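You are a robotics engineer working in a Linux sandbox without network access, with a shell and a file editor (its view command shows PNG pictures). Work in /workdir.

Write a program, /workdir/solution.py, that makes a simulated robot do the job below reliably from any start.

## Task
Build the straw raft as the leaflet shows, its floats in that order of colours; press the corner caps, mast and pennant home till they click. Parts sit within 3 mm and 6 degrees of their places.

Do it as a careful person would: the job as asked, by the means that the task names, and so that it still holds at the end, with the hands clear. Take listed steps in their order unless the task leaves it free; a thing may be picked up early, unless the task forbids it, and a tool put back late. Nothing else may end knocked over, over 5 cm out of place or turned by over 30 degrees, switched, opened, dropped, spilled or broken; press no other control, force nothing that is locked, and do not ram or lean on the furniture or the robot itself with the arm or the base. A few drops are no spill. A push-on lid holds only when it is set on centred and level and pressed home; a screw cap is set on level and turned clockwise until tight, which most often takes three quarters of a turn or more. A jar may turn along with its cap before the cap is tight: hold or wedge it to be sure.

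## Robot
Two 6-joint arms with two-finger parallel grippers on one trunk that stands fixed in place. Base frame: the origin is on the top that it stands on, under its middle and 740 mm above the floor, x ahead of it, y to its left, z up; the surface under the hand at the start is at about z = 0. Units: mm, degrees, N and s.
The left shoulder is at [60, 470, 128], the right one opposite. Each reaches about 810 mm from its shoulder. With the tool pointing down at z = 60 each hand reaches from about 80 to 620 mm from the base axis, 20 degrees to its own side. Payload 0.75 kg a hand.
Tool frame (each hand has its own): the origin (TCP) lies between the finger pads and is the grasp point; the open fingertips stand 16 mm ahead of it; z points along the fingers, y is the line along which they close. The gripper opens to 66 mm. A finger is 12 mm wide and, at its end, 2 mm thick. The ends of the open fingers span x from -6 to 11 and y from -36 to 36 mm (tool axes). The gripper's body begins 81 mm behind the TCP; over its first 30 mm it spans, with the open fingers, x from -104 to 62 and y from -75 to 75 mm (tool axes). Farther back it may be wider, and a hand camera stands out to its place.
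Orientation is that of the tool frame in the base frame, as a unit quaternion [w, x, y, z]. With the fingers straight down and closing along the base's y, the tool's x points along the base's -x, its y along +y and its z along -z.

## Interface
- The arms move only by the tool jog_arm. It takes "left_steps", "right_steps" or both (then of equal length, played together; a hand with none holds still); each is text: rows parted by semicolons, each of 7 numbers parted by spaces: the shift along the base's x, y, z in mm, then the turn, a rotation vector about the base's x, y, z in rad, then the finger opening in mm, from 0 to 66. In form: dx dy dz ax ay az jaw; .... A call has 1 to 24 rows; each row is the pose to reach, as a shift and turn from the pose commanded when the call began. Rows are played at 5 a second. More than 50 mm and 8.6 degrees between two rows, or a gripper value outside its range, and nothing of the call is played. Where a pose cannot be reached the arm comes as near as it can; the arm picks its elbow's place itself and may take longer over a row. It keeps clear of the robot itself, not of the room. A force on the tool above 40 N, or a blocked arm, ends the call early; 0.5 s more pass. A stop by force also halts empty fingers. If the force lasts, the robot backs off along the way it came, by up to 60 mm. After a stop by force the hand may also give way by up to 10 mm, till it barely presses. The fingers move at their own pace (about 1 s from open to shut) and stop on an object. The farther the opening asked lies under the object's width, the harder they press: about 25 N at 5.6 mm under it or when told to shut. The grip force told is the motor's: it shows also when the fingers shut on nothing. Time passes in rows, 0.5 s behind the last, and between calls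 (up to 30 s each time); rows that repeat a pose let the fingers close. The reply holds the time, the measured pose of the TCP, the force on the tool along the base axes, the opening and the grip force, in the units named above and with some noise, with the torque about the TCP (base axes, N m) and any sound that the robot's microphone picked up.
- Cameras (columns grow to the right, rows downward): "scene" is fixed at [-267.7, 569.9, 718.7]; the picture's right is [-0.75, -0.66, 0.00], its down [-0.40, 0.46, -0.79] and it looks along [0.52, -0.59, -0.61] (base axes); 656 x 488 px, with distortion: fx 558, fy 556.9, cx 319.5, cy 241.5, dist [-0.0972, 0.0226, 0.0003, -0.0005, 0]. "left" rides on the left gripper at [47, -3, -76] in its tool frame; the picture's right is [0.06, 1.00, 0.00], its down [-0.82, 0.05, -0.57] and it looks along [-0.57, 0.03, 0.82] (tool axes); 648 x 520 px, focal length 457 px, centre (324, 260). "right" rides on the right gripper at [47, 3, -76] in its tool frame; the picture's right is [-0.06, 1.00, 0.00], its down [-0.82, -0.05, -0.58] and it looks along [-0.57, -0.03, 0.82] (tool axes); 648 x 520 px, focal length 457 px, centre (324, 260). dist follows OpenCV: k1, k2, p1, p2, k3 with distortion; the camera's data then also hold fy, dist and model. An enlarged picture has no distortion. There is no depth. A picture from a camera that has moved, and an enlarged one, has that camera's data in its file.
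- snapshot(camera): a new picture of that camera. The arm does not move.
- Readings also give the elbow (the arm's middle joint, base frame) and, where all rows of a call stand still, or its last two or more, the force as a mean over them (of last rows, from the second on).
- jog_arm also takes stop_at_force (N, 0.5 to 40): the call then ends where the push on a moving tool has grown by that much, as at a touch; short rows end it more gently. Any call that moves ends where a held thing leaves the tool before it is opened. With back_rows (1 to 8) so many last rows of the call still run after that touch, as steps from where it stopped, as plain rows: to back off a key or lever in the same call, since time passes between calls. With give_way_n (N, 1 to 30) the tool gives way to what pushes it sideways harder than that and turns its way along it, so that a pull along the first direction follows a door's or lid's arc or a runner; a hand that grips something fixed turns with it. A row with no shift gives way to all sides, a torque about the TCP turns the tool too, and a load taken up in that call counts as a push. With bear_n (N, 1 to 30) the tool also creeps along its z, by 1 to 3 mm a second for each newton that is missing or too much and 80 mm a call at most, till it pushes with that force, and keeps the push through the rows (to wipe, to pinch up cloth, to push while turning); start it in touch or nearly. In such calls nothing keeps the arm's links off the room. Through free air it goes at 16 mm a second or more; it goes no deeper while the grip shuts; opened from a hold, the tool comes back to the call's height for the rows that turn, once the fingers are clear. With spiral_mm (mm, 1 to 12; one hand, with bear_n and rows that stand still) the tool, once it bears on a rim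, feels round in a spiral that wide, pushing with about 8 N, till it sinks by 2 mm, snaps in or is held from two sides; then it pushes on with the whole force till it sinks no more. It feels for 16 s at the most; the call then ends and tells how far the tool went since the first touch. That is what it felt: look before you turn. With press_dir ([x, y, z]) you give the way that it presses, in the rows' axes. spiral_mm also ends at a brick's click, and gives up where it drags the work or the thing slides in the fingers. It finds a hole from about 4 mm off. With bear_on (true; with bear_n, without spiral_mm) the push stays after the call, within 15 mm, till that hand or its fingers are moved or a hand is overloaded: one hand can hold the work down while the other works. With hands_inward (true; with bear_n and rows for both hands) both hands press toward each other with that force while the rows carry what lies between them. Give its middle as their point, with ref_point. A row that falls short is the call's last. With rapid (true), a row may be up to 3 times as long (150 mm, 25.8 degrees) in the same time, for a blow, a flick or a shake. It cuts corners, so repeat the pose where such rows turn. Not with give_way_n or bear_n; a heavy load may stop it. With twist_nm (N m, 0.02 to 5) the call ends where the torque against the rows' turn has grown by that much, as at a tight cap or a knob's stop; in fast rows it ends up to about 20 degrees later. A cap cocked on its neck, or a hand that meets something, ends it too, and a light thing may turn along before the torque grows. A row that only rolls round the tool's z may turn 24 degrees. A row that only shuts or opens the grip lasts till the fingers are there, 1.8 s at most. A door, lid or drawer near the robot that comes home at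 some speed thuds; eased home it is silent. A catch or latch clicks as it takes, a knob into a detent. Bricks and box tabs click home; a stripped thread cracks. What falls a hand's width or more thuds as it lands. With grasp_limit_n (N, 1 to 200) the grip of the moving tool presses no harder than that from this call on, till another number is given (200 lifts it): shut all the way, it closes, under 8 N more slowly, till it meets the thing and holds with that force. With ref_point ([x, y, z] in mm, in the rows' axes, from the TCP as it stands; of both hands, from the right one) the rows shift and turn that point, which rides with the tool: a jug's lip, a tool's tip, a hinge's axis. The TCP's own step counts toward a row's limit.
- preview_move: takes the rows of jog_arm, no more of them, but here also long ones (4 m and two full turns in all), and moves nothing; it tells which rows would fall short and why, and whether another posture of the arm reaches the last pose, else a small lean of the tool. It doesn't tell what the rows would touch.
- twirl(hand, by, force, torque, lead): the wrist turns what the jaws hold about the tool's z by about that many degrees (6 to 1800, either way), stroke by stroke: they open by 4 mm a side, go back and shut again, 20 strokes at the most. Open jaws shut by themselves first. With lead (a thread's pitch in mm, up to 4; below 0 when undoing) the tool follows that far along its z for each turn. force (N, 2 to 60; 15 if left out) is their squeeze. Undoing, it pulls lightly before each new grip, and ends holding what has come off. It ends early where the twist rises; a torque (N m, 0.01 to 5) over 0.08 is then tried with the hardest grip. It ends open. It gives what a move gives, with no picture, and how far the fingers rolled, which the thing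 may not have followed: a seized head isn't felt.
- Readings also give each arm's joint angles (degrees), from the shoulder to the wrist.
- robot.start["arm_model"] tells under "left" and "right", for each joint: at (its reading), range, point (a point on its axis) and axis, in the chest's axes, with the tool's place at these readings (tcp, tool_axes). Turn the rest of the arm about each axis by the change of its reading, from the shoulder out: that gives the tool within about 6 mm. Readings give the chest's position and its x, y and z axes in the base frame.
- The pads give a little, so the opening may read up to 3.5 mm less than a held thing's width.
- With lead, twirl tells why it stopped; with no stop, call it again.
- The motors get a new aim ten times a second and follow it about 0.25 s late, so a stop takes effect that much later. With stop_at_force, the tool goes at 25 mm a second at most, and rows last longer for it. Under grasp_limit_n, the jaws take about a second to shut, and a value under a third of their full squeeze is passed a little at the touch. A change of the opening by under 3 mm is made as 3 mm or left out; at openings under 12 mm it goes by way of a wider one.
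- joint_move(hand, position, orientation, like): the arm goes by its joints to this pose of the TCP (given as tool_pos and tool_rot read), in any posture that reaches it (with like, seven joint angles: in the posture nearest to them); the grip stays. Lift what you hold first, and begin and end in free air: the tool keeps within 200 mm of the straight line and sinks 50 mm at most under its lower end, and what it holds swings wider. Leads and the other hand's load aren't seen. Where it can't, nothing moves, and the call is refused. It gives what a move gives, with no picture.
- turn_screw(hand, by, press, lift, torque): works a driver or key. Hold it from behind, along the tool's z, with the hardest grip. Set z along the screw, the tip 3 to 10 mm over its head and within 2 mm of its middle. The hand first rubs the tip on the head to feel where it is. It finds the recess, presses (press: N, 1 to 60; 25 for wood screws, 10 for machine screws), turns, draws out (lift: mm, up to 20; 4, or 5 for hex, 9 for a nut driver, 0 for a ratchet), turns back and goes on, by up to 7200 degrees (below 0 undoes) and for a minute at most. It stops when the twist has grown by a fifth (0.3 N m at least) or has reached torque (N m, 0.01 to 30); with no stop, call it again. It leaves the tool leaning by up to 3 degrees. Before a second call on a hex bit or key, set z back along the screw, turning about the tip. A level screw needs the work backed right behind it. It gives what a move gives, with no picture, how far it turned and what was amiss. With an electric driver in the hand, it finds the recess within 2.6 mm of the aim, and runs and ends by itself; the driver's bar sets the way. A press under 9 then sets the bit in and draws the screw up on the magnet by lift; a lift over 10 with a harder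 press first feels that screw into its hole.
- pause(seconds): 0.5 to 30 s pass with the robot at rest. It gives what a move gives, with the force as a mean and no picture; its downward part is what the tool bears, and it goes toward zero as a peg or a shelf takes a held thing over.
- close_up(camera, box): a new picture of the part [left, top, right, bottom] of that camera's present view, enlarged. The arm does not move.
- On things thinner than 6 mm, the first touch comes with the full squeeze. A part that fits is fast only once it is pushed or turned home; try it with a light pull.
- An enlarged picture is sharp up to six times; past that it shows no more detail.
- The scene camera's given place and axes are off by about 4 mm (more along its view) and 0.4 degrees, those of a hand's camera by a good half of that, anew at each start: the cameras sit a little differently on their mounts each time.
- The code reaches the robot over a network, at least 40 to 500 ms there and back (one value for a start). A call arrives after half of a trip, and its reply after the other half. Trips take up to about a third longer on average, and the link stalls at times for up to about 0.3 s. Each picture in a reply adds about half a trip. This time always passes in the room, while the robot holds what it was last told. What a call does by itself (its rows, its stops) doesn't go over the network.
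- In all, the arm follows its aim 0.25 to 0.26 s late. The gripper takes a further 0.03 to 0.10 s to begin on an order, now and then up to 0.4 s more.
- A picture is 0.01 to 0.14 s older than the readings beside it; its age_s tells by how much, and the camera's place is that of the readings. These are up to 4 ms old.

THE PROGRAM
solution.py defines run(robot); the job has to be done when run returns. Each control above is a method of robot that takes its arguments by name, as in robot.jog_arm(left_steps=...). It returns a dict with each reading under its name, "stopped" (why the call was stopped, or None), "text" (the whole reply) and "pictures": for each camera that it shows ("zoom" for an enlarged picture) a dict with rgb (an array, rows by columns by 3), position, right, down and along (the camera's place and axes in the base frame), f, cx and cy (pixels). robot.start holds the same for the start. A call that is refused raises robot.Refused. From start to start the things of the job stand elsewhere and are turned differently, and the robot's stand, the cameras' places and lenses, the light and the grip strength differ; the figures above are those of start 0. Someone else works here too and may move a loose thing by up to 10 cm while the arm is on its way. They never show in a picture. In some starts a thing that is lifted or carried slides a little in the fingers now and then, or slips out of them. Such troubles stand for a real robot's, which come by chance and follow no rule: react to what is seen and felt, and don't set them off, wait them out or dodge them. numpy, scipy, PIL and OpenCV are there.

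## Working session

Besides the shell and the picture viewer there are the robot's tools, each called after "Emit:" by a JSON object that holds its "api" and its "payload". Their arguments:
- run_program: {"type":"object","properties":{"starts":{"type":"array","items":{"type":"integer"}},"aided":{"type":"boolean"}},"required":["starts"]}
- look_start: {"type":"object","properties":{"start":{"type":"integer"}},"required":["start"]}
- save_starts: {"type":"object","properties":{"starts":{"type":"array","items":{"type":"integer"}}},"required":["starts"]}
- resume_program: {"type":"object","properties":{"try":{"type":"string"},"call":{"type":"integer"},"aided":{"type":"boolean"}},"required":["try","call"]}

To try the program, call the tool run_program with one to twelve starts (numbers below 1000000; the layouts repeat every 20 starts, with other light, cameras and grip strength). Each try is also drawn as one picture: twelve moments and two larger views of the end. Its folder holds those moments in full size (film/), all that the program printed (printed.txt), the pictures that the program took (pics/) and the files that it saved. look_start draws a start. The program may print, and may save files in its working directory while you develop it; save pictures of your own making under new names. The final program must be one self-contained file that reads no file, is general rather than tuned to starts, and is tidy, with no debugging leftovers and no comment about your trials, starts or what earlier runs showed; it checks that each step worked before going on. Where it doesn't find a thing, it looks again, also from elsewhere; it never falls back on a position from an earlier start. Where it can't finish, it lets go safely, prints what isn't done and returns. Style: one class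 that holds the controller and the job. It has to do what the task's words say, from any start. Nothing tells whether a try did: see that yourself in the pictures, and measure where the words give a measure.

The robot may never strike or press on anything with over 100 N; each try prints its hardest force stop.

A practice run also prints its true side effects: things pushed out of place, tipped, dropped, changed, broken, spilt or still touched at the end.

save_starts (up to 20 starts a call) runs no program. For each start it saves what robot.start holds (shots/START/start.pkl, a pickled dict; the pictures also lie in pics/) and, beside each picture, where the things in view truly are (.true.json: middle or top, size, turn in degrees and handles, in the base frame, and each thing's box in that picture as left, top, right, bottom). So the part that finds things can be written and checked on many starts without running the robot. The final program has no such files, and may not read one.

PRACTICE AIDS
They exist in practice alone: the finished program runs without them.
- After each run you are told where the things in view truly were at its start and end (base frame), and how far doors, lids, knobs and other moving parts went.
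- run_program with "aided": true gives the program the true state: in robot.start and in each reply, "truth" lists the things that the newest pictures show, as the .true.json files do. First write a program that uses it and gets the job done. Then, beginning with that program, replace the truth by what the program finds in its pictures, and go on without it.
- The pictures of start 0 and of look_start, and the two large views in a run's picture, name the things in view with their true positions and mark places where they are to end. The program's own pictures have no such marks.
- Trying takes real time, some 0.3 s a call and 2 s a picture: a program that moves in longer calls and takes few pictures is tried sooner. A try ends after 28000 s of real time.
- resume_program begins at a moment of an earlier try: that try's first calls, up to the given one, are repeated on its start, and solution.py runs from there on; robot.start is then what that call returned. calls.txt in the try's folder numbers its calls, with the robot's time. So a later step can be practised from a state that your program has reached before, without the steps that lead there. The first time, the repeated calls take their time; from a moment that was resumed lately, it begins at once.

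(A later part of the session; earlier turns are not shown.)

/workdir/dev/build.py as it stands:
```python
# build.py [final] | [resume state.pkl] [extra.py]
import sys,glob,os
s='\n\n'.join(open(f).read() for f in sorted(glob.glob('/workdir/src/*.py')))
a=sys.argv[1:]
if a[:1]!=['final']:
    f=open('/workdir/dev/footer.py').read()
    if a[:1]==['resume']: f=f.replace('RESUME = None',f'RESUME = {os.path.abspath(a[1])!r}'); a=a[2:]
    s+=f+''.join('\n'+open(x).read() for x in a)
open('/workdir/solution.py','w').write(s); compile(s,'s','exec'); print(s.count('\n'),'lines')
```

Emit:
{"api": "run_program", "payload": {"starts": [168,166]}}

```text
start 168: the program ran to its end; ended at 1113 s after 976 calls; force stops 0; side effects: none; picture: runs/042_start168/film.png
truly, at the start (base frame, mm): red float middle [295.0, 250.0, 23.0], turned -90.0 degrees; yellow float middle [381.0, 250.0, 23.0], turned -90.0 degrees; blue float middle [252.0, 250.0, 23.0], turned -90.0 degrees; blue float middle [424.0, 250.0, 23.0], turned -90.0 degrees; yellow float middle [467.0, 250.0, 23.0], turned -90.0 degrees; red float middle [338.0, 250.0, 23.0], turned -90.0 degrees; green clamp bar middle [385.0, -155.0, 27.0], turned -90.0 degrees; green clamp bar middle [521.0, -268.0, 20.0], turned 96.0 degrees; brown deck middle [386.0, -417.0, 11.0], turned -8.0 degrees; orange life ring middle [151.0, -46.0, 6.0], turned 63.0 degrees; striped sail middle [435.0, -330.0, 54.0], turned 0.0 degrees; black corner cap middle [512.0, 147.0, 9.0], turned 54.0 degrees; black corner cap middle [200.0, 193.0, 9.0], turned -24.0 degrees; black corner cap middle [518.0, -2.0, 9.0], turned -2.0 degrees; purple mast middle [340.0, -335.0, 84.0], turned -90.0 degrees;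 pink pennant middle [250.0, -255.0, 21.0], turned -90.0 degrees
truly, at the end (base frame, mm): red float middle [314.0, -1.0, 23.0], turned -90.0 degrees; yellow float middle [340.0, -1.0, 23.0], turned -90.0 degrees; blue float middle [391.0, 0.0, 23.0], turned -89.0 degrees; blue float middle [366.0, 0.0, 23.0], turned -90.0 degrees; yellow float middle [418.0, -1.0, 23.0], turned 90.0 degrees; red float middle [443.0, 0.0, 23.0], turned -90.0 degrees; green clamp bar middle [377.0, 89.0, 40.0], turned -90.0 degrees; green clamp bar middle [379.0, -93.0, 40.0], turned 90.0 degrees; brown deck middle [377.0, -2.0, 49.0], turned -90.0 degrees; orange life ring middle [376.0, 42.0, 49.0], turned 99.0 degrees; striped sail middle [378.0, -27.0, 125.0], turned 87.0 degrees; black corner cap middle [465.0, 91.0, 47.0], turned 22.0 degrees; black corner cap middle [291.0, 89.0, 47.0], turned -18.0 degrees; black corner cap middle [466.0, -91.0, 47.0], turned -135.0 degrees; black corner cap middle [292.0, -93.0, 47.0], turned -53.0 degrees; purple mast middle [378.0, -27.0, 119.0], turned -91.0 degrees
974 The parts measure up to 1.8 mm and 3.2 degrees from their places. | 976 The raft is built. | cpu 72

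start 166: the program crashed; ended at 735 s after 720 calls; force stops 1, the hardest at 40 N; side effects: raft bar1 is still touched; raft cap4 is still touched; picture: runs/042_start166/film.png
truly, at the start (base frame, mm): red float middle [195.0, 250.0, 23.0], turned -90.0 degrees; yellow float middle [281.0, 250.0, 23.0], turned -90.0 degrees; blue float middle [152.0, 250.0, 23.0], turned -90.0 degrees; blue float middle [324.0, 250.0, 23.0], turned -90.0 degrees; yellow float middle [367.0, 250.0, 23.0], turned -90.0 degrees; red float middle [238.0, 250.0, 23.0], turned -90.0 degrees; green clamp bar middle [285.0, -155.0, 27.0], turned -90.0 degrees; green clamp bar middle [285.0, -205.0, 27.0], turned -90.0 degrees; brown deck middle [285.0, -268.0, 28.0], turned 0.0 degrees; orange life ring middle [440.0, -275.0, 6.0], turned 70.0 degrees; striped sail middle [335.0, -330.0, 54.0], turned 0.0 degrees; black corner cap middle [49.0, -187.0, 9.0], turned 134.0 degrees; black corner cap middle [110.0, 136.0, 8.0], turned 92.0 degrees; black corner cap middle [155.0, -117.0, 18.0], turned 30.0 degrees; black corner cap middle [412.0, 92.0, 9.0], turned -84.0 degrees; purple mast middle [240.0, -335.0, 84.0], turned -90.0 degrees
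truly, at the end (base frame, mm): red float middle [344.0, 1.0, 23.0], turned -90.0 degrees; yellow float middle [318.0, 0.0, 23.0], turned -90.0 degrees; blue float middle [292.0, 2.0, 23.0], turned -90.0 degrees; blue float middle [266.0, 1.0, 23.0], turned -90.0 degrees; yellow float middle [240.0, 2.0, 23.0], turned -90.0 degrees; red float middle [215.0, 1.0, 23.0], turned -90.0 degrees; green clamp bar middle [280.0, 92.0, 40.0], turned 90.0 degrees; green clamp bar middle [278.0, -89.0, 40.0], turned -90.0 degrees; brown deck middle [285.0, -268.0, 28.0], turned 0.0 degrees; orange life ring middle [440.0, -275.0, 6.0], turned 70.0 degrees; striped sail middle [335.0, -330.0, 54.0], turned 0.0 degrees; black corner cap middle [366.0, -90.0, 47.0], turned 105.0 degrees; black corner cap middle [367.0, 92.0, 47.0], turned -20.0 degrees; black corner cap middle [155.0, -117.0, 18.0], turned 30.0 degrees; black corner cap middle [193.0, 93.0, 48.0], turned 41.0 degrees; purple mast middle [240.0, -335.0, 84.0], turned -90.0 degrees
363 the red float sits 5.6 mm and 2 degrees off. | 380 the red float was not gripped. | 707 the left arm was stopped: stopped in row 1 (left hand): the force on the tool passed its limit at 40 N (the readings are from after the stop); the commanded pose is now the measured one. | cpu 73
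Traceback (most recent call last):
  File "solution.py", line 2076, in run
    try: B.run()
         ~~~~~^^
  File "solution.py", line 1945, in run
    self.build()
    ~~~~~~~~~~^^
  File "solution.py", line 1920, in build
    self.fill(seats)
    ~~~~~~~~~^^^^^^^
  File "solution.py", line 1905, in fill
    self.advance(self.vacant(seats))
    ~~~~~~~~~~~~^^^^^^^^^^^^^^^^^^^^
  File "solution.py", line 2049, in advance
    s.save(); log('ADVANCE', seats[0].name); return super().advance(seats)
                                                    ~~~~~~~~~~~~~~~^^^^^^^
  File "solution.py", line 1868, in advance
    self.insert(move.arm, thing, seat)
    ~~~~~~~~~~~^^^^^^^^^^^^^^^^^^^^^^^
  File "solution.py", line 2054, in f
    try: r = inner(s, *a, **k); return r
             ~~~~~^^^^^^^^^^^^
  File "solution.py", line 1705, in insert
    self.press(arm, left + 4)
    ~~~~~~~~~~^^^^^^^^^^^^^^^
  File "solution.py", line 2034, in press
    log('  press', *[f"{r[arm.name + '_tool_pos'][2]:.1f}F{r[arm.name + '_force'][2]:.0f}" for _, _, r in s.robot.rec[n - 1:] if r])
                        ~^^^^^^^^^^^^^^^^^^^^^^^^
KeyError: 'left_tool_pos'
```

```bash
cd /workdir; sed -i 's/s.robot.rec\[n - 1:\] if r\])/s.robot.rec[n - 1:] if r and "left_force" in r])/' dev/footer.py; awk '$1>=655' runs/042_start166/log.txt | grep -v "see .* \(frame\|float\|bar\)" | cut -c1-230; ls runs/042_start166/v07*.jpg runs/042_start166/v06[6-9]*.jpg | sed 's/.*v0//;s/.jpg//' | tr '\n' ' '
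```

```text
655   673    see r655 cap n92 m0.74 d[-0.1  0.4 -0.1][ 0.8  1.  -0. ] sd1.0>[0.1 0.1 0.3][0.6 0.6 0. ]
655   673    misfit cap [0. 0. 0.] 0.0
655   673 insert<613 right cap   tcp[358 -97 113] lean1 w66.0 f[ 3  4 -4]
655   673 ADVANCE cap
656   678   park<655 right   tcp[ 228 -399  260] lean31 w66.0 f[6 3 4]
657   683  travel<655 left   tcp[399  80  79] lean2 w66.0 f[0 0 4]
658   683    see l658 cap n91 m0.83 d[ 0.3  0.  -0.1][0.1 0.2 0. ] sd0.9>[0.2 0.1 0.6][0.5 0.4 0. ]
658   683    ends cap 0.50+0.00 0.26-0.20
672   694    ease 0: 56/2.5s1.9 38/0.3 34/2.0 27/1.0 23/0.7 20/1.6s0.8 13/1.0 11/0.7 11/1.5 10/1.8 7/0.9 4/0.3 3/0.8 1/0.3 -3/0.5
673   695 grasp<655 left cap k0   tcp[400  82  20] lean1 w14.9 f[ 2 -2  8]
675   697   see l675 cap n53 m1.00 d[ 0.1  0.1 -0.2][-0.1  0.1 -0. ] sd1.2>[0.2 0.1 0.4][0.3 0.3 0. ]
676   702  travel<675 left   tcp[189  83 112] lean3 w15.2 f[  4 -13   0]
677   705  station<676 right -> True  tcp[ 211 -182  144] lean47 w66.0 f[2 0 4]
678   705    see r678 cap n49 m0.90 d[-0.5 -0.4  0. ][-0.  -0.4 -0. ] sd1.1>[1.  0.3 0.2][0.5 1.4 0. ]
679   705    see l679 cap n53 m0.96 d[0.3 0.  0. ][0.1 0.4 0. ] sd1.0>[0.1 0.  0.2][0.3 0.3 0. ]
692   715    ease 27: 54/2.2s1.6 47/0.9 45/1.4 43/1.0 41/0.7 40/0.2 38/0.5 37/0.5 35/0.4 35/0.8 34/0.5 30/0.9 28/0.7 25/0.2
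693   715    see r693 cap n55 m0.69 d[-0.  0. -0.][0.  0.2 0. ] sd0.6>[0.6 0.2 0.2][0.3 0.9 0. ]
698   719    ease 14: 25/0.4 24/0.9 20/0.6 18/0.6 16/0.4 13/0.5
702   722    ease 3: 13/0.5 10/0.5 8/0.4 4/0.5 3/0.3
703   723    ease 2: 3/0.3 2/0.2s0.6F9
707   726    !! stopped in row 1 (left hand): the force on the tool passed its limit at 40 N (the readings are from after the stop); the commanded pose is now the measured one
707   726 insert<675 left cap -> ERR the left arm was stopped: stopped in row 1 (left hand): the force on the tool passed its limit at 40 N (the readings are from after the stop); the commanded pose is now the measured one  tcp[18
707   726 SAID Trying again: the left arm was stopped: stopped in row 1 (left hand): the force on the tool passed its limit at 40 N (the readings are from after the stop); the commanded pose is now the measured one.
707   726 ADVANCE cap
708   727  station<707 right -> True  tcp[ 211 -177  122] lean48 w66.0 f[ 1 -1  5]
709   727    see r709 cap n35 m0.75 d[-2.2 -0.1  5.6][-0.1  1.6 -0. ] sd4.0>[2.8 0.4 0.6][0.5 2.  0. ]
710   727    see l710 cap n49 m0.77 d[2.2 0.1 0.5][-0.3  2.7  0. ] sd2.8>[0.2 0.1 0.2][0.4 0.3 0. ]
710   727    ease 3: 2/0.4s0.7
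710   727    ease 2: 2/0.4s0.7
720   735 insert<707 left cap -> CRASH  tcp[186  85  54] lean4 w14.3 f[-1  7  0]
675 678 679 693 709 710 
```

```bash
cd /workdir; s=$(ls runs/042_start168/s0*.pkl | tail -1); echo $s; python3 dev/build.py resume $s
```

```text
runs/042_start168/s0970.pkl
2080 lines
```

Emit:
{"api": "resume_program", "payload": {"try": "041_start168", "call": 1008}}

```text
start 168: the program ran to its end; ended at 1168 s after 28 calls; force stops 0; side effects: none; picture: runs/043_start168/film.png
truly, at the start (base frame, mm): red float middle [295.0, 250.0, 23.0], turned -90.0 degrees; yellow float middle [381.0, 250.0, 23.0], turned -90.0 degrees; blue float middle [252.0, 250.0, 23.0], turned -90.0 degrees; blue float middle [424.0, 250.0, 23.0], turned -90.0 degrees; yellow float middle [467.0, 250.0, 23.0], turned -90.0 degrees; red float middle [338.0, 250.0, 23.0], turned -90.0 degrees; green clamp bar middle [385.0, -155.0, 27.0], turned -90.0 degrees; green clamp bar middle [521.0, -268.0, 20.0], turned 96.0 degrees; brown deck middle [386.0, -417.0, 11.0], turned -8.0 degrees; orange life ring middle [151.0, -46.0, 6.0], turned 63.0 degrees; striped sail middle [435.0, -330.0, 54.0], turned 0.0 degrees; black corner cap middle [512.0, 147.0, 9.0], turned 54.0 degrees; black corner cap middle [200.0, 193.0, 9.0], turned -24.0 degrees; black corner cap middle [518.0, -2.0, 9.0], turned -2.0 degrees; purple mast middle [340.0, -335.0, 84.0], turned -90.0 degrees; pink pennant middle [250.0, -255.0, 21.0], turned -90.0 degrees
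truly, at the end (base frame, mm): red float middle [314.0, 1.0, 23.0], turned -90.0 degrees; yellow float middle [340.0, 1.0, 23.0], turned -90.0 degrees; blue float middle [366.0, 1.0, 23.0], turned -90.0 degrees; blue float middle [392.0, 1.0, 23.0], turned -90.0 degrees; yellow float middle [418.0, 1.0, 23.0], turned 90.0 degrees; red float middle [444.0, 1.0, 23.0], turned -90.0 degrees; green clamp bar middle [380.0, 91.0, 40.0], turned -90.0 degrees; green clamp bar middle [379.0, -91.0, 40.0], turned 90.0 degrees; brown deck middle [379.0, 0.0, 49.0], turned -91.0 degrees; orange life ring middle [380.0, 44.0, 49.0], turned 117.0 degrees; striped sail middle [379.0, -26.0, 125.0], turned 90.0 degrees; black corner cap middle [466.0, 91.0, 47.0], turned 30.0 degrees; black corner cap middle [292.0, 92.0, 47.0], turned -22.0 degrees; black corner cap middle [292.0, -90.0, 47.0], turned -89.0 degrees; black corner cap middle [466.0, -91.0, 47.0], turned -19.0 degrees; purple mast middle [379.0, -25.0, 119.0], turned -37.0 degrees
974 The parts measure up to 1.3 mm and 15.2 degrees from their places. | 996 The parts measure up to 1.4 mm and 2.8 degrees from their places. | 998 The raft is built. | cpu 7
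```

Emit:
{"api": "resume_program", "payload": {"try": "041_start168", "call": 989}}

```text
start 168: the program ran to its end; ended at 1214 s after 73 calls; force stops 0; side effects: none; picture: runs/044_start168/film.png
truly, at the start (base frame, mm): red float middle [295.0, 250.0, 23.0], turned -90.0 degrees; yellow float middle [381.0, 250.0, 23.0], turned -90.0 degrees; blue float middle [252.0, 250.0, 23.0], turned -90.0 degrees; blue float middle [424.0, 250.0, 23.0], turned -90.0 degrees; yellow float middle [467.0, 250.0, 23.0], turned -90.0 degrees; red float middle [338.0, 250.0, 23.0], turned -90.0 degrees; green clamp bar middle [385.0, -155.0, 27.0], turned -90.0 degrees; green clamp bar middle [521.0, -268.0, 20.0], turned 96.0 degrees; brown deck middle [386.0, -417.0, 11.0], turned -8.0 degrees; orange life ring middle [151.0, -46.0, 6.0], turned 63.0 degrees; striped sail middle [435.0, -330.0, 54.0], turned 0.0 degrees; black corner cap middle [512.0, 147.0, 9.0], turned 54.0 degrees; black corner cap middle [200.0, 193.0, 9.0], turned -24.0 degrees; black corner cap middle [518.0, -2.0, 9.0], turned -2.0 degrees; purple mast middle [340.0, -335.0, 84.0], turned -90.0 degrees; pink pennant middle [250.0, -255.0, 21.0], turned -90.0 degrees
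truly, at the end (base frame, mm): red float middle [314.0, 1.0, 23.0], turned -90.0 degrees; yellow float middle [340.0, 1.0, 23.0], turned -90.0 degrees; blue float middle [366.0, 1.0, 23.0], turned -90.0 degrees; blue float middle [392.0, 1.0, 23.0], turned -90.0 degrees; yellow float middle [418.0, 1.0, 23.0], turned 90.0 degrees; red float middle [444.0, 1.0, 23.0], turned -90.0 degrees; green clamp bar middle [380.0, 91.0, 40.0], turned -90.0 degrees; green clamp bar middle [379.0, -91.0, 40.0], turned 90.0 degrees; brown deck middle [380.0, -1.0, 49.0], turned -91.0 degrees; orange life ring middle [381.0, 44.0, 49.0], turned 117.0 degrees; striped sail middle [380.0, -25.0, 125.0], turned 92.0 degrees; black corner cap middle [466.0, 91.0, 47.0], turned 30.0 degrees; black corner cap middle [292.0, 92.0, 47.0], turned -22.0 degrees; black corner cap middle [292.0, -90.0, 47.0], turned -89.0 degrees; black corner cap middle [466.0, -91.0, 47.0], turned -19.0 degrees; purple mast middle [379.0, -26.0, 119.0], turned -39.0 degrees
974 The parts measure up to 1.3 mm and 19.7 degrees from their places. | 994 the pennant sits 0.0 mm and 10 degrees off. | 1018 The parts measure up to 1.3 mm and 19.4 degrees from their places. | 1041 The parts measure up to 1.4 mm and 1.8 degrees from their places. | 1043 The raft is built. | cpu 10
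```

```bash
cd /workdir; grep -h REVIEW runs/04[34]*/log.txt | sed 's/ *REVIEW.*dec/ dec/'; python3 dev/build.py final; cp solution.py dev/final_e.py; awk 'length>120' solution.py | wc -l; diff dev/final_d.py solution.py
python3 - <<'E'
import cv2,numpy as np,glob,os
ims=[]
for r in ('043','044'):
    for p in sorted(glob.glob(f'runs/{r}_start168/pics/*.png'),key=lambda p:int(os.path.basename(p).split('_')[0]))[-2:]:
        im=np.ascontiguousarray(cv2.resize(cv2.imread(p),(486,390))[::-1,::-1]); cv2.putText(im,r+' '+os.path.basename(p)[:-4],(5,20),0,.6,(255,255,255),2); ims.append(im)
cv2.imwrite('dev/o.png',np.hstack(ims))
E
```

```text
974  1135 dec 0.3/0.7 rin 1.0/0.2 mas 0.4/0.1 sai 0.5/15.2 pen 0.3/2.6
996  1159 dec 0.3/0.6 rin 1.1/0.3 mas 0.4/0.1 sai 0.9/0.4 pen 0.3/2.8
974  1114 dec 0.6/0.3 rin 0.9/0.0 mas 0.5/0.1 sai 0.8/2.1 pen 0.4/19.7
1018  1174 dec 0.6/0.7 rin 1.0/0.2 mas 0.6/0.1 sai 0.4/19.4 pen 0.5/1.0
1041  1205 dec 0.7/0.5 rin 1.1/0.3 mas 0.9/0.2 sai 0.9/1.8 pen 0.6/1.3
1958 lines
0
1853c1853,1854
<                 if askew and (thing.clicked or not seat.click):
---
>                 topped = thing.name == "sail" and self.parts[-1].clicked     # the pennant keeps it from being lifted
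>                 if topped or askew and (thing.clicked or not seat.click):
1917c1918
<         for _ in range(3):
---
>         for _ in range(4):
1921,1922c1922,1923
<             on_mast = all(thing.seat.on == "mast" for thing in astray)
<             for thing in astray:
---
>             on_mast = [thing for thing in astray if thing.seat.on == "mast"]
>             for thing in on_mast or astray:
1924c1925
<             if not astray or not on_mast:
---
>             if not on_mast:
```

View /workdir/dev/o.png

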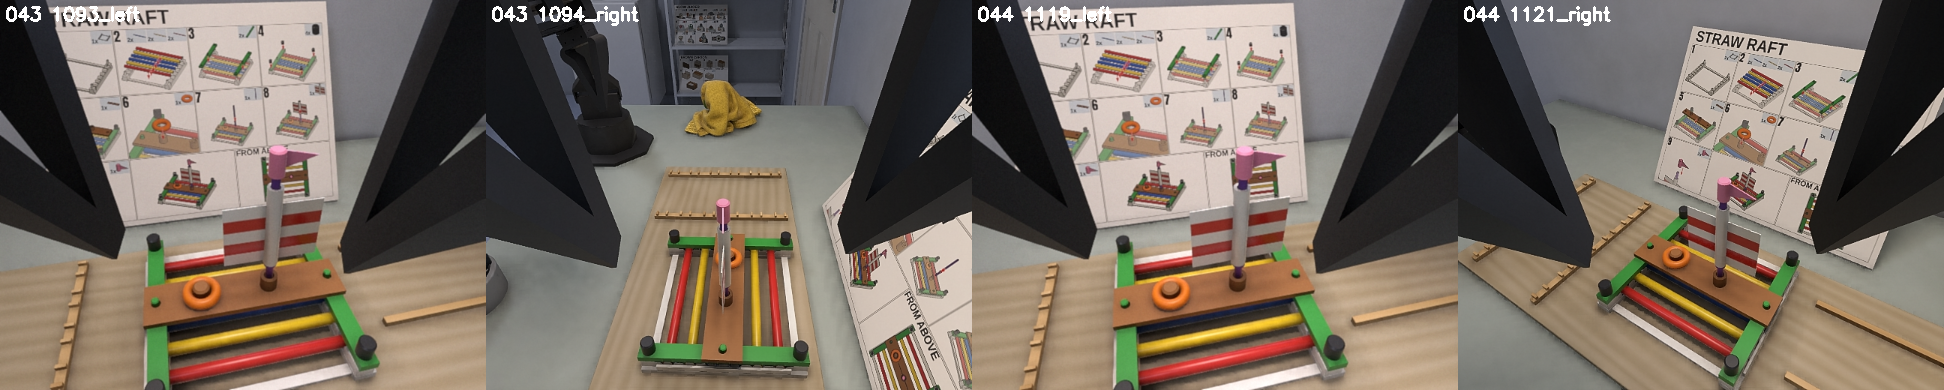

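Emit:
{"api": "run_program", "payload": {"starts": [188,186,196,180,181,184,189,191,193,195,199,182]}}

```text
start 188: the program ran to its end; ended at 987 s after 952 calls; force stops 0; side effects: none; picture: runs/045_start188/film.png
truly, at the start (base frame, mm): red float middle [295.0, 250.0, 23.0], turned -90.0 degrees; yellow float middle [381.0, 250.0, 23.0], turned -90.0 degrees; blue float middle [252.0, 250.0, 23.0], turned -90.0 degrees; blue float middle [424.0, 250.0, 23.0], turned -90.0 degrees; yellow float middle [467.0, 250.0, 23.0], turned -90.0 degrees; red float middle [338.0, 250.0, 23.0], turned -90.0 degrees; green clamp bar middle [385.0, -155.0, 27.0], turned -90.0 degrees; green clamp bar middle [521.0, -268.0, 20.0], turned 96.0 degrees; brown deck middle [386.0, -417.0, 11.0], turned -8.0 degrees; orange life ring middle [151.0, -46.0, 6.0], turned 63.0 degrees; striped sail middle [435.0, -330.0, 54.0], turned 0.0 degrees; black corner cap middle [512.0, 147.0, 9.0], turned 54.0 degrees; black corner cap middle [200.0, 193.0, 9.0], turned -24.0 degrees; black corner cap middle [211.0, -306.0, 9.0], turned -147.0 degrees; black corner cap middle [518.0, -2.0, 9.0], turned -2.0 degrees; purple mast middle [340.0, -335.0, 84.0], turned -90.0 degrees
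truly, at the end (base frame, mm): red float middle [313.0, 0.0, 23.0], turned -90.0 degrees; yellow float middle [339.0, 0.0, 23.0], turned -90.0 degrees; blue float middle [365.0, 1.0, 23.0], turned -90.0 degrees; blue float middle [391.0, 1.0, 23.0], turned -90.0 degrees; yellow float middle [417.0, 1.0, 23.0], turned -90.0 degrees; red float middle [443.0, 1.0, 23.0], turned -90.0 degrees; green clamp bar middle [377.0, 91.0, 40.0], turned -90.0 degrees; green clamp bar middle [378.0, -91.0, 40.0], turned 90.0 degrees; brown deck middle [377.0, 0.0, 49.0], turned -90.0 degrees; orange life ring middle [377.0, 45.0, 49.0], turned 114.0 degrees; striped sail middle [378.0, -25.0, 125.0], turned 90.0 degrees; black corner cap middle [291.0, 92.0, 47.0], turned 159.0 degrees; black corner cap middle [465.0, 91.0, 47.0], turned -7.0 degrees; black corner cap middle [291.0, -90.0, 47.0], turned -90.0 degrees; black corner cap middle [465.0, -91.0, 47.0], turned 35.0 degrees; purple mast middle [377.0, -25.0, 119.0], turned -22.0 degrees
Trying again: the sail sits 0.6 mm and 4 degrees off.
The parts measure up to 1.1 mm and 0.6 degrees from their places.
The raft is built.

start 186: the program ran to its end; ended at 1100 s after 922 calls; force stops 0; side effects: none; picture: runs/045_start186/film.png
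truly, at the start (base frame, mm): red float middle [195.0, 250.0, 23.0], turned -90.0 degrees; yellow float middle [281.0, 250.0, 23.0], turned -90.0 degrees; blue float middle [152.0, 250.0, 23.0], turned -90.0 degrees; blue float middle [324.0, 250.0, 23.0], turned -90.0 degrees; yellow float middle [367.0, 250.0, 23.0], turned -90.0 degrees; red float middle [238.0, 250.0, 23.0], turned -90.0 degrees; green clamp bar middle [285.0, -155.0, 27.0], turned -90.0 degrees; green clamp bar middle [285.0, -205.0, 27.0], turned -90.0 degrees; brown deck middle [285.0, -268.0, 28.0], turned 0.0 degrees; orange life ring middle [440.0, -275.0, 6.0], turned 70.0 degrees; striped sail middle [335.0, -330.0, 54.0], turned 0.0 degrees; black corner cap middle [110.0, 136.0, 8.0], turned 92.0 degrees; black corner cap middle [155.0, -117.0, 18.0], turned 30.0 degrees; black corner cap middle [412.0, 92.0, 9.0], turned -84.0 degrees; purple mast middle [240.0, -335.0, 84.0], turned -90.0 degrees; pink pennant middle [150.0, -254.0, 21.0], turned -90.0 degrees
truly, at the end (base frame, mm): red float middle [345.0, 1.0, 23.0], turned -90.0 degrees; yellow float middle [319.0, 2.0, 23.0], turned -90.0 degrees; blue float middle [293.0, 1.0, 23.0], turned -90.0 degrees; blue float middle [267.0, -1.0, 23.0], turned 90.0 degrees; yellow float middle [241.0, 1.0, 23.0], turned -90.0 degrees; red float middle [215.0, 1.0, 23.0], turned -90.0 degrees; green clamp bar middle [280.0, -91.0, 40.0], turned -90.0 degrees; green clamp bar middle [279.0, 91.0, 40.0], turned 90.0 degrees; brown deck middle [279.0, -1.0, 49.0], turned -90.0 degrees; orange life ring middle [278.0, 43.0, 49.0], turned 63.0 degrees; striped sail middle [279.0, -26.0, 125.0], turned 90.0 degrees; black corner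 cap middle [193.0, -91.0, 47.0], turned 144.0 degrees; black corner cap middle [192.0, 91.0, 47.0], turned 120.0 degrees; black corner cap middle [367.0, -90.0, 47.0], turned 36.0 degrees; black corner cap middle [366.0, 92.0, 47.0], turned 51.0 degrees; purple mast middle [279.0, -26.0, 119.0], turned 141.0 degrees
The parts measure up to 2.0 mm and 2.1 degrees from their places.
The raft is built.

start 196: the program ran to its end; ended at 1096 s after 888 calls; force stops 0; side effects: none; picture: runs/045_start196/film.png
truly, at the start (base frame, mm): red float middle [195.0, 250.0, 23.0], turned -90.0 degrees; yellow float middle [281.0, 250.0, 23.0], turned -90.0 degrees; blue float middle [152.0, 250.0, 23.0], turned -90.0 degrees; blue float middle [324.0, 250.0, 23.0], turned -90.0 degrees; yellow float middle [367.0, 250.0, 23.0], turned -90.0 degrees; red float middle [238.0, 250.0, 23.0], turned -90.0 degrees; green clamp bar middle [285.0, -155.0, 27.0], turned -90.0 degrees; green clamp bar middle [60.0, -198.0, 15.0], turned -86.0 degrees; brown deck middle [285.0, -268.0, 28.0], turned 0.0 degrees; orange life ring middle [152.0, -160.0, 15.0], turned -90.0 degrees; striped sail middle [335.0, -330.0, 54.0], turned 0.0 degrees; black corner cap middle [93.0, 4.0, 9.0], turned 51.0 degrees; black corner cap middle [101.0, -62.0, 9.0], turned 150.0 degrees; black corner cap middle [133.0, 81.0, 18.0], turned 120.0 degrees; purple mast middle [240.0, -335.0, 84.0], turned -90.0 degrees; pink pennant middle [150.0, -255.0, 21.0], turned -90.0 degrees
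truly, at the end (base frame, mm): red float middle [344.0, 2.0, 23.0], turned -90.0 degrees; yellow float middle [319.0, 2.0, 23.0], turned -90.0 degrees; blue float middle [293.0, 2.0, 23.0], turned -90.0 degrees; blue float middle [267.0, 1.0, 23.0], turned 90.0 degrees; yellow float middle [241.0, 1.0, 23.0], turned -90.0 degrees; red float middle [215.0, 2.0, 23.0], turned -90.0 degrees; green clamp bar middle [279.0, -90.0, 40.0], turned -90.0 degrees; green clamp bar middle [279.0, 92.0, 40.0], turned 90.0 degrees; brown deck middle [279.0, 0.0, 49.0], turned -90.0 degrees; orange life ring middle [278.0, 44.0, 49.0], turned -109.0 degrees; striped sail middle [280.0, -25.0, 125.0], turned 89.0 degrees; black corner cap middle [193.0, 93.0, 47.0], turned -2.0 degrees; black corner cap middle [192.0, -89.0, 47.0], turned -151.0 degrees; black corner cap middle [366.0, -90.0, 47.0], turned 26.0 degrees; black corner cap middle [367.0, 92.0, 47.0], turned 147.0 degrees; purple mast middle [279.0, -25.0, 119.0], turned 144.0 degrees
Trying again: the sail sits 1.9 mm and 4 degrees off.
The parts measure up to 2.2 mm and 1.7 degrees from their places.
The raft is built.

start 180: the program ran to its end; ended at 963 s after 909 calls; force stops 0; side effects: none; picture: runs/045_start180/film.png
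truly, at the start (base frame, mm): red float middle [295.0, 250.0, 23.0], turned -90.0 degrees; yellow float middle [381.0, 250.0, 23.0], turned -90.0 degrees; blue float middle [252.0, 250.0, 23.0], turned -90.0 degrees; blue float middle [424.0, 250.0, 23.0], turned -90.0 degrees; yellow float middle [467.0, 250.0, 23.0], turned -90.0 degrees; red float middle [338.0, 250.0, 23.0], turned -90.0 degrees; green clamp bar middle [182.0, -287.0, 10.0], turned -166.0 degrees; green clamp bar middle [421.0, -190.0, 27.0], turned -97.0 degrees; brown deck middle [385.0, -268.0, 28.0], turned 0.0 degrees; orange life ring middle [125.0, -70.0, 6.0], turned -23.0 degrees; striped sail middle [435.0, -330.0, 54.0], turned 0.0 degrees; black corner cap middle [186.0, 242.0, 9.0], turned 176.0 degrees; black corner cap middle [204.0, 123.0, 8.0], turned -88.0 degrees; black corner cap middle [242.0, -308.0, 18.0], turned -47.0 degrees; black corner cap middle [156.0, 180.0, 9.0], turned 8.0 degrees; purple mast middle [340.0, -335.0, 84.0], turned -90.0 degrees
truly, at the end (base frame, mm): red float middle [316.0, 2.0, 23.0], turned -90.0 degrees; yellow float middle [342.0, 3.0, 23.0], turned -90.0 degrees; blue float middle [394.0, 2.0, 23.0], turned -90.0 degrees; blue float middle [368.0, 3.0, 23.0], turned -90.0 degrees; yellow float middle [419.0, 3.0, 23.0], turned -90.0 degrees; red float middle [446.0, 3.0, 23.0], turned -90.0 degrees; green clamp bar middle [380.0, 93.0, 40.0], turned -90.0 degrees; green clamp bar middle [380.0, -89.0, 40.0], turned -90.0 degrees; brown deck middle [380.0, 1.0, 49.0], turned -90.0 degrees; orange life ring middle [380.0, 47.0, 49.0], turned 34.0 degrees; striped sail middle [381.0, -24.0, 125.0], turned -88.0 degrees; black corner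 cap middle [294.0, 93.0, 47.0], turned -178.0 degrees; black corner cap middle [468.0, -89.0, 47.0], turned -31.0 degrees; black corner cap middle [294.0, -89.0, 47.0], turned -21.0 degrees; black corner cap middle [468.0, 93.0, 47.0], turned 30.0 degrees; purple mast middle [380.0, -24.0, 119.0], turned -33.0 degrees
Trying again: the deck is no longer where it was.
The parts measure up to 1.0 mm and 2.2 degrees from their places.
The raft is built.

start 181: the program ran to its end; ended at 1168 s after 907 calls; force stops 0; side effects: none; picture: runs/045_start181/film.png
truly, at the start (base frame, mm): red float middle [195.0, 250.0, 23.0], turned -90.0 degrees; yellow float middle [281.0, 250.0, 23.0], turned -90.0 degrees; blue float middle [152.0, 250.0, 23.0], turned -90.0 degrees; blue float middle [324.0, 250.0, 23.0], turned -90.0 degrees; yellow float middle [367.0, 250.0, 23.0], turned -90.0 degrees; red float middle [238.0, 250.0, 23.0], turned -90.0 degrees; green clamp bar middle [125.0, -172.0, 19.0], turned -92.0 degrees; green clamp bar middle [285.0, -205.0, 27.0], turned -90.0 degrees; brown deck middle [300.0, -429.0, 11.0], turned 19.0 degrees; orange life ring middle [77.0, 133.0, 6.0], turned 166.0 degrees; striped sail middle [335.0, -330.0, 54.0], turned 0.0 degrees; black corner cap middle [97.0, -225.0, 9.0], turned 32.0 degrees; black corner cap middle [66.0, -134.0, 9.0], turned 127.0 degrees; black corner cap middle [156.0, -317.0, 18.0], turned -167.0 degrees; purple mast middle [240.0, -335.0, 84.0], turned -90.0 degrees; pink pennant middle [150.0, -255.0, 21.0], turned -90.0 degrees
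truly, at the end (base frame, mm): red float middle [346.0, 2.0, 23.0], turned -89.0 degrees; yellow float middle [321.0, 1.0, 23.0], turned -90.0 degrees; blue float middle [294.0, 2.0, 23.0], turned -90.0 degrees; blue float middle [269.0, 1.0, 23.0], turned -89.0 degrees; yellow float middle [243.0, 2.0, 23.0], turned -89.0 degrees; red float middle [216.0, 0.0, 23.0], turned -89.0 degrees; green clamp bar middle [280.0, 92.0, 40.0], turned -89.0 degrees; green clamp bar middle [282.0, -90.0, 40.0], turned -89.0 degrees; brown deck middle [280.0, 0.0, 49.0], turned -90.0 degrees; orange life ring middle [280.0, 45.0, 49.0], turned 172.0 degrees; striped sail middle [281.0, -24.0, 125.0], turned 89.0 degrees; black corner cap middle [369.0, -89.0, 47.0], turned -5.0 degrees; black corner cap middle [195.0, -91.0, 47.0], turned 120.0 degrees; black corner cap middle [193.0, 91.0, 47.0], turned 138.0 degrees; black corner cap middle [367.0, 93.0, 47.0], turned -35.0 degrees; purple mast middle [281.0, -25.0, 119.0], turned 143.0 degrees
The parts measure up to 1.1 mm and 1.4 degrees from their places.
The raft is built.

start 184: the program ran to its end; ended at 1010 s after 933 calls; force stops 0; side effects: none; picture: runs/045_start184/film.png
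truly, at the start (base frame, mm): red float middle [295.0, 250.0, 23.0], turned -90.0 degrees; yellow float middle [381.0, 250.0, 23.0], turned -90.0 degrees; blue float middle [252.0, 250.0, 23.0], turned -90.0 degrees; blue float middle [424.0, 250.0, 23.0], turned -90.0 degrees; yellow float middle [467.0, 250.0, 23.0], turned -90.0 degrees; red float middle [338.0, 250.0, 23.0], turned -90.0 degrees; green clamp bar middle [385.0, -155.0, 27.0], turned -90.0 degrees; green clamp bar middle [364.0, -418.0, 10.0], turned -73.0 degrees; brown deck middle [385.0, -268.0, 28.0], turned 0.0 degrees; orange life ring middle [39.0, -154.0, 6.0], turned 60.0 degrees; striped sail middle [435.0, -330.0, 54.0], turned 0.0 degrees; black corner cap middle [157.0, -161.0, 9.0], turned -39.0 degrees; black corner cap middle [190.0, 12.0, 9.0], turned 87.0 degrees; black corner cap middle [425.0, -216.0, 18.0], turned 27.0 degrees; black corner cap middle [155.0, 166.0, 9.0], turned -10.0 degrees; purple mast middle [340.0, -335.0, 84.0], turned -90.0 degrees
truly, at the end (base frame, mm): red float middle [316.0, 1.0, 23.0], turned -90.0 degrees; yellow float middle [341.0, 0.0, 23.0], turned -90.0 degrees; blue float middle [367.0, 1.0, 23.0], turned -90.0 degrees; blue float middle [394.0, 1.0, 23.0], turned -90.0 degrees; yellow float middle [419.0, 2.0, 23.0], turned -90.0 degrees; red float middle [445.0, 2.0, 23.0], turned -90.0 degrees; green clamp bar middle [381.0, -91.0, 40.0], turned -90.0 degrees; green clamp bar middle [380.0, 91.0, 40.0], turned -90.0 degrees; brown deck middle [380.0, -1.0, 49.0], turned -90.0 degrees; orange life ring middle [379.0, 43.0, 49.0], turned 63.0 degrees; striped sail middle [380.0, -26.0, 125.0], turned 93.0 degrees; black corner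 cap middle [294.0, -91.0, 47.0], turned -45.0 degrees; black corner cap middle [293.0, 91.0, 47.0], turned 106.0 degrees; black corner cap middle [468.0, -90.0, 47.0], turned 58.0 degrees; black corner cap middle [467.0, 92.0, 47.0], turned 14.0 degrees; purple mast middle [380.0, -26.0, 119.0], turned -34.0 degrees
Trying again: the cap is no longer where it was.
The parts measure up to 1.1 mm and 2.8 degrees from their places.
The raft is built.

start 189: the program ran to its end; ended at 1292 s after 1058 calls; force stops 0; side effects: none; picture: runs/045_start189/film.png
truly, at the start (base frame, mm): red float middle [295.0, 250.0, 23.0], turned -90.0 degrees; yellow float middle [381.0, 250.0, 23.0], turned -90.0 degrees; blue float middle [252.0, 250.0, 23.0], turned -90.0 degrees; blue float middle [424.0, 250.0, 23.0], turned -90.0 degrees; yellow float middle [467.0, 250.0, 23.0], turned -90.0 degrees; red float middle [338.0, 250.0, 23.0], turned -90.0 degrees; green clamp bar middle [284.0, -152.0, 24.0], turned -98.0 degrees; green clamp bar middle [311.0, -428.0, 10.0], turned -125.0 degrees; brown deck middle [385.0, -268.0, 28.0], turned 0.0 degrees; orange life ring middle [237.0, -48.0, 15.0], turned 89.0 degrees; striped sail middle [435.0, -330.0, 54.0], turned 0.0 degrees; black corner cap middle [229.0, 106.0, 18.0], turned 61.0 degrees; black corner cap middle [210.0, 42.0, 9.0], turned 164.0 degrees; black corner cap middle [510.0, -19.0, 8.0], turned 97.0 degrees; purple mast middle [340.0, -335.0, 84.0], turned -90.0 degrees; pink pennant middle [250.0, -254.0, 21.0], turned -90.0 degrees
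truly, at the end (base frame, mm): red float middle [315.0, 1.0, 23.0], turned -90.0 degrees; yellow float middle [341.0, 2.0, 23.0], turned -90.0 degrees; blue float middle [393.0, 2.0, 23.0], turned -90.0 degrees; blue float middle [367.0, 2.0, 23.0], turned -90.0 degrees; yellow float middle [419.0, 2.0, 23.0], turned -90.0 degrees; red float middle [445.0, 1.0, 23.0], turned -90.0 degrees; green clamp bar middle [381.0, -90.0, 40.0], turned -90.0 degrees; green clamp bar middle [381.0, 92.0, 40.0], turned -90.0 degrees; brown deck middle [381.0, 0.0, 49.0], turned -90.0 degrees; orange life ring middle [381.0, 46.0, 49.0], turned 94.0 degrees; striped sail middle [381.0, -25.0, 125.0], turned 89.0 degrees; black corner cap middle [293.0, 92.0, 47.0], turned 80.0 degrees; black corner cap middle [293.0, -90.0, 47.0], turned -79.0 degrees; black corner cap middle [467.0, 92.0, 47.0], turned 163.0 degrees; black corner cap middle [467.0, -90.0, 47.0], turned -113.0 degrees; purple mast middle [381.0, -25.0, 119.0], turned -35.0 degrees
Trying again: no grip takes the mast to its place.
Trying again: the sail sits 0.6 mm and 4 degrees off.
Trying again: the sail sits 6.1 mm and 6 degrees off.
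The parts measure up to 1.5 mm and 1.1 degrees from their places.
The raft is built.

start 191: the program ran to its end; ended at 1289 s after 952 calls; force stops 0; side effects: none; picture: runs/045_start191/film.png
truly, at the start (base frame, mm): red float middle [295.0, 350.0, 23.0], turned -90.0 degrees; yellow float middle [381.0, 350.0, 23.0], turned -90.0 degrees; blue float middle [252.0, 350.0, 23.0], turned -90.0 degrees; blue float middle [424.0, 350.0, 23.0], turned -90.0 degrees; yellow float middle [467.0, 350.0, 23.0], turned -90.0 degrees; red float middle [338.0, 350.0, 23.0], turned -90.0 degrees; green clamp bar middle [385.0, -55.0, 27.0], turned -90.0 degrees; green clamp bar middle [396.0, -131.0, 27.0], turned 67.0 degrees; brown deck middle [276.0, -305.0, 11.0], turned -7.0 degrees; orange life ring middle [97.0, -187.0, 6.0], turned 163.0 degrees; striped sail middle [435.0, -230.0, 54.0], turned 0.0 degrees; black corner cap middle [518.0, 294.0, 9.0], turned -91.0 degrees; black corner cap middle [517.0, 193.0, 9.0], turned 179.0 degrees; black corner cap middle [212.0, -53.0, 9.0], turned 144.0 degrees; black corner cap middle [170.0, -125.0, 9.0], turned 129.0 degrees; purple mast middle [340.0, -235.0, 84.0], turned -90.0 degrees
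truly, at the end (base frame, mm): red float middle [315.0, 99.0, 23.0], turned -90.0 degrees; yellow float middle [341.0, 100.0, 23.0], turned -90.0 degrees; blue float middle [393.0, 99.0, 23.0], turned -90.0 degrees; blue float middle [367.0, 99.0, 23.0], turned -90.0 degrees; yellow float middle [419.0, 100.0, 23.0], turned -90.0 degrees; red float middle [445.0, 100.0, 23.0], turned -90.0 degrees; green clamp bar middle [380.0, 189.0, 40.0], turned 90.0 degrees; green clamp bar middle [381.0, 7.0, 40.0], turned 90.0 degrees; brown deck middle [381.0, 98.0, 49.0], turned -90.0 degrees; orange life ring middle [381.0, 142.0, 49.0], turned -114.0 degrees; striped sail middle [381.0, 72.0, 125.0], turned 90.0 degrees; black corner cap middle [467.0, 9.0, 47.0], turned -106.0 degrees; black corner cap middle [292.0, 190.0, 47.0], turned -49.0 degrees; black corner cap middle [466.0, 191.0, 47.0], turned 127.0 degrees; black corner cap middle [293.0, 8.0, 47.0], turned 122.0 degrees; purple mast middle [381.0, 73.0, 119.0], turned -37.0 degrees
Trying again: the ring is no longer where it was.
Trying again: the sail sits 1.0 mm and 4 degrees off.
The parts measure up to 2.3 mm and 1.3 degrees from their places.
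The raft is built.

start 193: the program ran to its end; ended at 883 s after 894 calls; force stops 0; side effects: none; picture: runs/045_start193/film.png
truly, at the start (base frame, mm): red float middle [295.0, 350.0, 23.0], turned -90.0 degrees; yellow float middle [381.0, 350.0, 23.0], turned -90.0 degrees; blue float middle [252.0, 350.0, 23.0], turned -90.0 degrees; blue float middle [424.0, 350.0, 23.0], turned -90.0 degrees; yellow float middle [467.0, 350.0, 23.0], turned -90.0 degrees; red float middle [338.0, 350.0, 23.0], turned -90.0 degrees; green clamp bar middle [240.0, 57.0, 19.0], turned 172.0 degrees; green clamp bar middle [385.0, -105.0, 27.0], turned -90.0 degrees; brown deck middle [385.0, -168.0, 28.0], turned 0.0 degrees; orange life ring middle [240.0, -313.0, 6.0], turned 36.0 degrees; striped sail middle [435.0, -230.0, 54.0], turned 0.0 degrees; black corner cap middle [195.0, 18.0, 9.0], turned 171.0 degrees; black corner cap middle [152.0, -158.0, 9.0], turned -46.0 degrees; black corner cap middle [192.0, 339.0, 9.0], turned 49.0 degrees; black corner cap middle [509.0, 6.0, 9.0], turned -43.0 degrees; purple mast middle [340.0, -235.0, 84.0], turned -90.0 degrees
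truly, at the end (base frame, mm): red float middle [315.0, 100.0, 23.0], turned -91.0 degrees; yellow float middle [419.0, 99.0, 23.0], turned -90.0 degrees; blue float middle [367.0, 100.0, 23.0], turned -91.0 degrees; blue float middle [393.0, 100.0, 23.0], turned -91.0 degrees; yellow float middle [341.0, 100.0, 23.0], turned -91.0 degrees; red float middle [445.0, 99.0, 23.0], turned -91.0 degrees; green clamp bar middle [380.0, 190.0, 40.0], turned -91.0 degrees; green clamp bar middle [379.0, 8.0, 40.0], turned -91.0 degrees; brown deck middle [379.0, 99.0, 49.0], turned -91.0 degrees; orange life ring middle [379.0, 143.0, 49.0], turned -29.0 degrees; striped sail middle [379.0, 75.0, 125.0], turned 90.0 degrees; black corner cap middle [468.0, 190.0, 47.0], turned -145.0 degrees; black corner cap middle [292.0, 9.0, 47.0], turned -63.0 degrees; black corner cap middle [294.0, 191.0, 47.0], turned 41.0 degrees; black corner cap middle [466.0, 8.0, 47.0], turned -87.0 degrees; purple mast middle [379.0, 74.0, 119.0], turned -40.0 degrees
The parts measure up to 1.3 mm and 0.5 degrees from their places.
The raft is built.

start 195: the program ran to its end; ended at 1097 s after 933 calls; force stops 0; side effects: none; picture: runs/045_start195/film.png
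truly, at the start (base frame, mm): red float middle [295.0, 250.0, 23.0], turned -90.0 degrees; yellow float middle [381.0, 250.0, 23.0], turned -90.0 degrees; blue float middle [252.0, 250.0, 23.0], turned -90.0 degrees; blue float middle [424.0, 250.0, 23.0], turned -90.0 degrees; yellow float middle [467.0, 250.0, 23.0], turned -90.0 degrees; red float middle [338.0, 250.0, 23.0], turned -90.0 degrees; green clamp bar middle [200.0, -334.0, 17.0], turned 87.0 degrees; green clamp bar middle [339.0, -168.0, 27.0], turned -66.0 degrees; brown deck middle [385.0, -268.0, 28.0], turned 0.0 degrees; orange life ring middle [134.0, -141.0, 6.0], turned 84.0 degrees; striped sail middle [435.0, -330.0, 54.0], turned 0.0 degrees; black corner cap middle [212.0, -25.0, 9.0], turned -73.0 degrees; black corner cap middle [203.0, 80.0, 9.0], turned 64.0 degrees; black corner cap middle [178.0, 248.0, 9.0], turned 24.0 degrees; black corner cap middle [201.0, -279.0, 9.0], turned -102.0 degrees; purple mast middle [340.0, -335.0, 84.0], turned -90.0 degrees
truly, at the end (base frame, mm): red float middle [314.0, 0.0, 23.0], turned -90.0 degrees; yellow float middle [340.0, 1.0, 23.0], turned -90.0 degrees; blue float middle [366.0, 1.0, 23.0], turned -90.0 degrees; blue float middle [392.0, 1.0, 23.0], turned -90.0 degrees; yellow float middle [418.0, 1.0, 23.0], turned -90.0 degrees; red float middle [444.0, 1.0, 23.0], turned -90.0 degrees; green clamp bar middle [378.0, -91.0, 40.0], turned 90.0 degrees; green clamp bar middle [379.0, 91.0, 40.0], turned -90.0 degrees; brown deck middle [378.0, 0.0, 49.0], turned -90.0 degrees; orange life ring middle [378.0, 44.0, 49.0], turned 106.0 degrees; striped sail middle [377.0, -24.0, 125.0], turned 87.0 degrees; black corner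 cap middle [466.0, -91.0, 47.0], turned -63.0 degrees; black corner cap middle [466.0, 91.0, 47.0], turned 97.0 degrees; black corner cap middle [292.0, 92.0, 47.0], turned 20.0 degrees; black corner cap middle [292.0, -90.0, 47.0], turned -103.0 degrees; purple mast middle [378.0, -25.0, 119.0], turned -37.0 degrees
The parts measure up to 1.0 mm and 2.5 degrees from their places.
The raft is built.

start 199: the program ran to its end; ended at 1057 s after 895 calls; force stops 0; side effects: none; picture: runs/045_start199/film.png
truly, at the start (base frame, mm): red float middle [245.0, 300.0, 23.0], turned -90.0 degrees; yellow float middle [331.0, 300.0, 23.0], turned -90.0 degrees; blue float middle [202.0, 300.0, 23.0], turned -90.0 degrees; blue float middle [374.0, 300.0, 23.0], turned -90.0 degrees; yellow float middle [417.0, 300.0, 23.0], turned -90.0 degrees; red float middle [288.0, 300.0, 23.0], turned -90.0 degrees; green clamp bar middle [420.0, -334.0, 13.0], turned -97.0 degrees; green clamp bar middle [194.0, -97.0, 21.0], turned -91.0 degrees; brown deck middle [136.0, -257.0, 16.0], turned -101.0 degrees; orange life ring middle [391.0, -358.0, 6.0], turned 3.0 degrees; striped sail middle [385.0, -280.0, 54.0], turned 0.0 degrees; black corner cap middle [149.0, -19.0, 9.0], turned -30.0 degrees; black corner cap middle [314.0, -218.0, 18.0], turned 163.0 degrees; black corner cap middle [207.0, -59.0, 18.0], turned 8.0 degrees; purple mast middle [290.0, -285.0, 84.0], turned -90.0 degrees; pink pennant middle [200.0, -204.0, 21.0], turned -90.0 degrees
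truly, at the end (base frame, mm): red float middle [395.0, 53.0, 23.0], turned -90.0 degrees; yellow float middle [291.0, 52.0, 23.0], turned 90.0 degrees; blue float middle [343.0, 53.0, 23.0], turned -90.0 degrees; blue float middle [317.0, 53.0, 23.0], turned -90.0 degrees; yellow float middle [368.0, 53.0, 23.0], turned -90.0 degrees; red float middle [265.0, 53.0, 23.0], turned -90.0 degrees; green clamp bar middle [329.0, -39.0, 40.0], turned -90.0 degrees; green clamp bar middle [329.0, 143.0, 40.0], turned 90.0 degrees; brown deck middle [329.0, 52.0, 49.0], turned -90.0 degrees; orange life ring middle [329.0, 97.0, 49.0], turned 14.0 degrees; striped sail middle [329.0, 28.0, 125.0], turned 88.0 degrees; black corner cap middle [242.0, 143.0, 47.0], turned -46.0 degrees; black corner cap middle [416.0, 144.0, 47.0], turned 3.0 degrees; black corner cap middle [243.0, -39.0, 47.0], turned 111.0 degrees; black corner cap middle [417.0, -38.0, 47.0], turned -14.0 degrees; purple mast middle [329.0, 27.0, 119.0], turned -89.0 degrees
Trying again: the ring is no longer where it was.
The parts measure up to 1.2 mm and 2.6 degrees from their places.
The raft is built.

start 182: the program ran to its end; ended at 1215 s after 1031 calls; force stops 0; side effects: none; picture: runs/045_start182/film.png
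truly, at the start (base frame, mm): red float middle [295.0, 350.0, 23.0], turned -90.0 degrees; yellow float middle [381.0, 350.0, 23.0], turned -90.0 degrees; blue float middle [252.0, 350.0, 23.0], turned -90.0 degrees; blue float middle [424.0, 350.0, 23.0], turned -90.0 degrees; yellow float middle [467.0, 350.0, 23.0], turned -90.0 degrees; red float middle [338.0, 350.0, 23.0], turned -90.0 degrees; green clamp bar middle [385.0, -55.0, 27.0], turned -90.0 degrees; green clamp bar middle [385.0, -105.0, 27.0], turned -90.0 degrees; brown deck middle [385.0, -168.0, 28.0], turned 0.0 degrees; orange life ring middle [372.0, -328.0, 6.0], turned 179.0 degrees; striped sail middle [435.0, -230.0, 54.0], turned 0.0 degrees; black corner cap middle [195.0, 44.0, 8.0], turned 83.0 degrees; black corner cap middle [190.0, -148.0, 9.0], turned -33.0 degrees; black corner cap middle [242.0, -231.0, 18.0], turned 65.0 degrees; purple mast middle [340.0, -235.0, 84.0], turned -90.0 degrees; pink pennant middle [250.0, -154.0, 21.0], turned -90.0 degrees
truly, at the end (base frame, mm): red float middle [314.0, 102.0, 23.0], turned -90.0 degrees; yellow float middle [340.0, 102.0, 23.0], turned -90.0 degrees; blue float middle [366.0, 102.0, 23.0], turned -89.0 degrees; blue float middle [392.0, 103.0, 23.0], turned -90.0 degrees; yellow float middle [419.0, 102.0, 23.0], turned -90.0 degrees; red float middle [444.0, 103.0, 23.0], turned -89.0 degrees; green clamp bar middle [378.0, 192.0, 40.0], turned 90.0 degrees; green clamp bar middle [380.0, 11.0, 40.0], turned -90.0 degrees; brown deck middle [378.0, 102.0, 49.0], turned -90.0 degrees; orange life ring middle [378.0, 145.0, 49.0], turned 120.0 degrees; striped sail middle [378.0, 77.0, 125.0], turned 91.0 degrees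; black corner cap middle [467.0, 12.0, 47.0], turned -109.0 degrees; black corner cap middle [292.0, 192.0, 47.0], turned -30.0 degrees; black corner cap middle [466.0, 194.0, 47.0], turned 7.0 degrees; black corner cap middle [293.0, 10.0, 47.0], turned 80.0 degrees; purple mast middle [379.0, 77.0, 119.0], turned -37.0 degrees
The parts measure up to 2.2 mm and 1.1 degrees from their places.
The raft is built.
```

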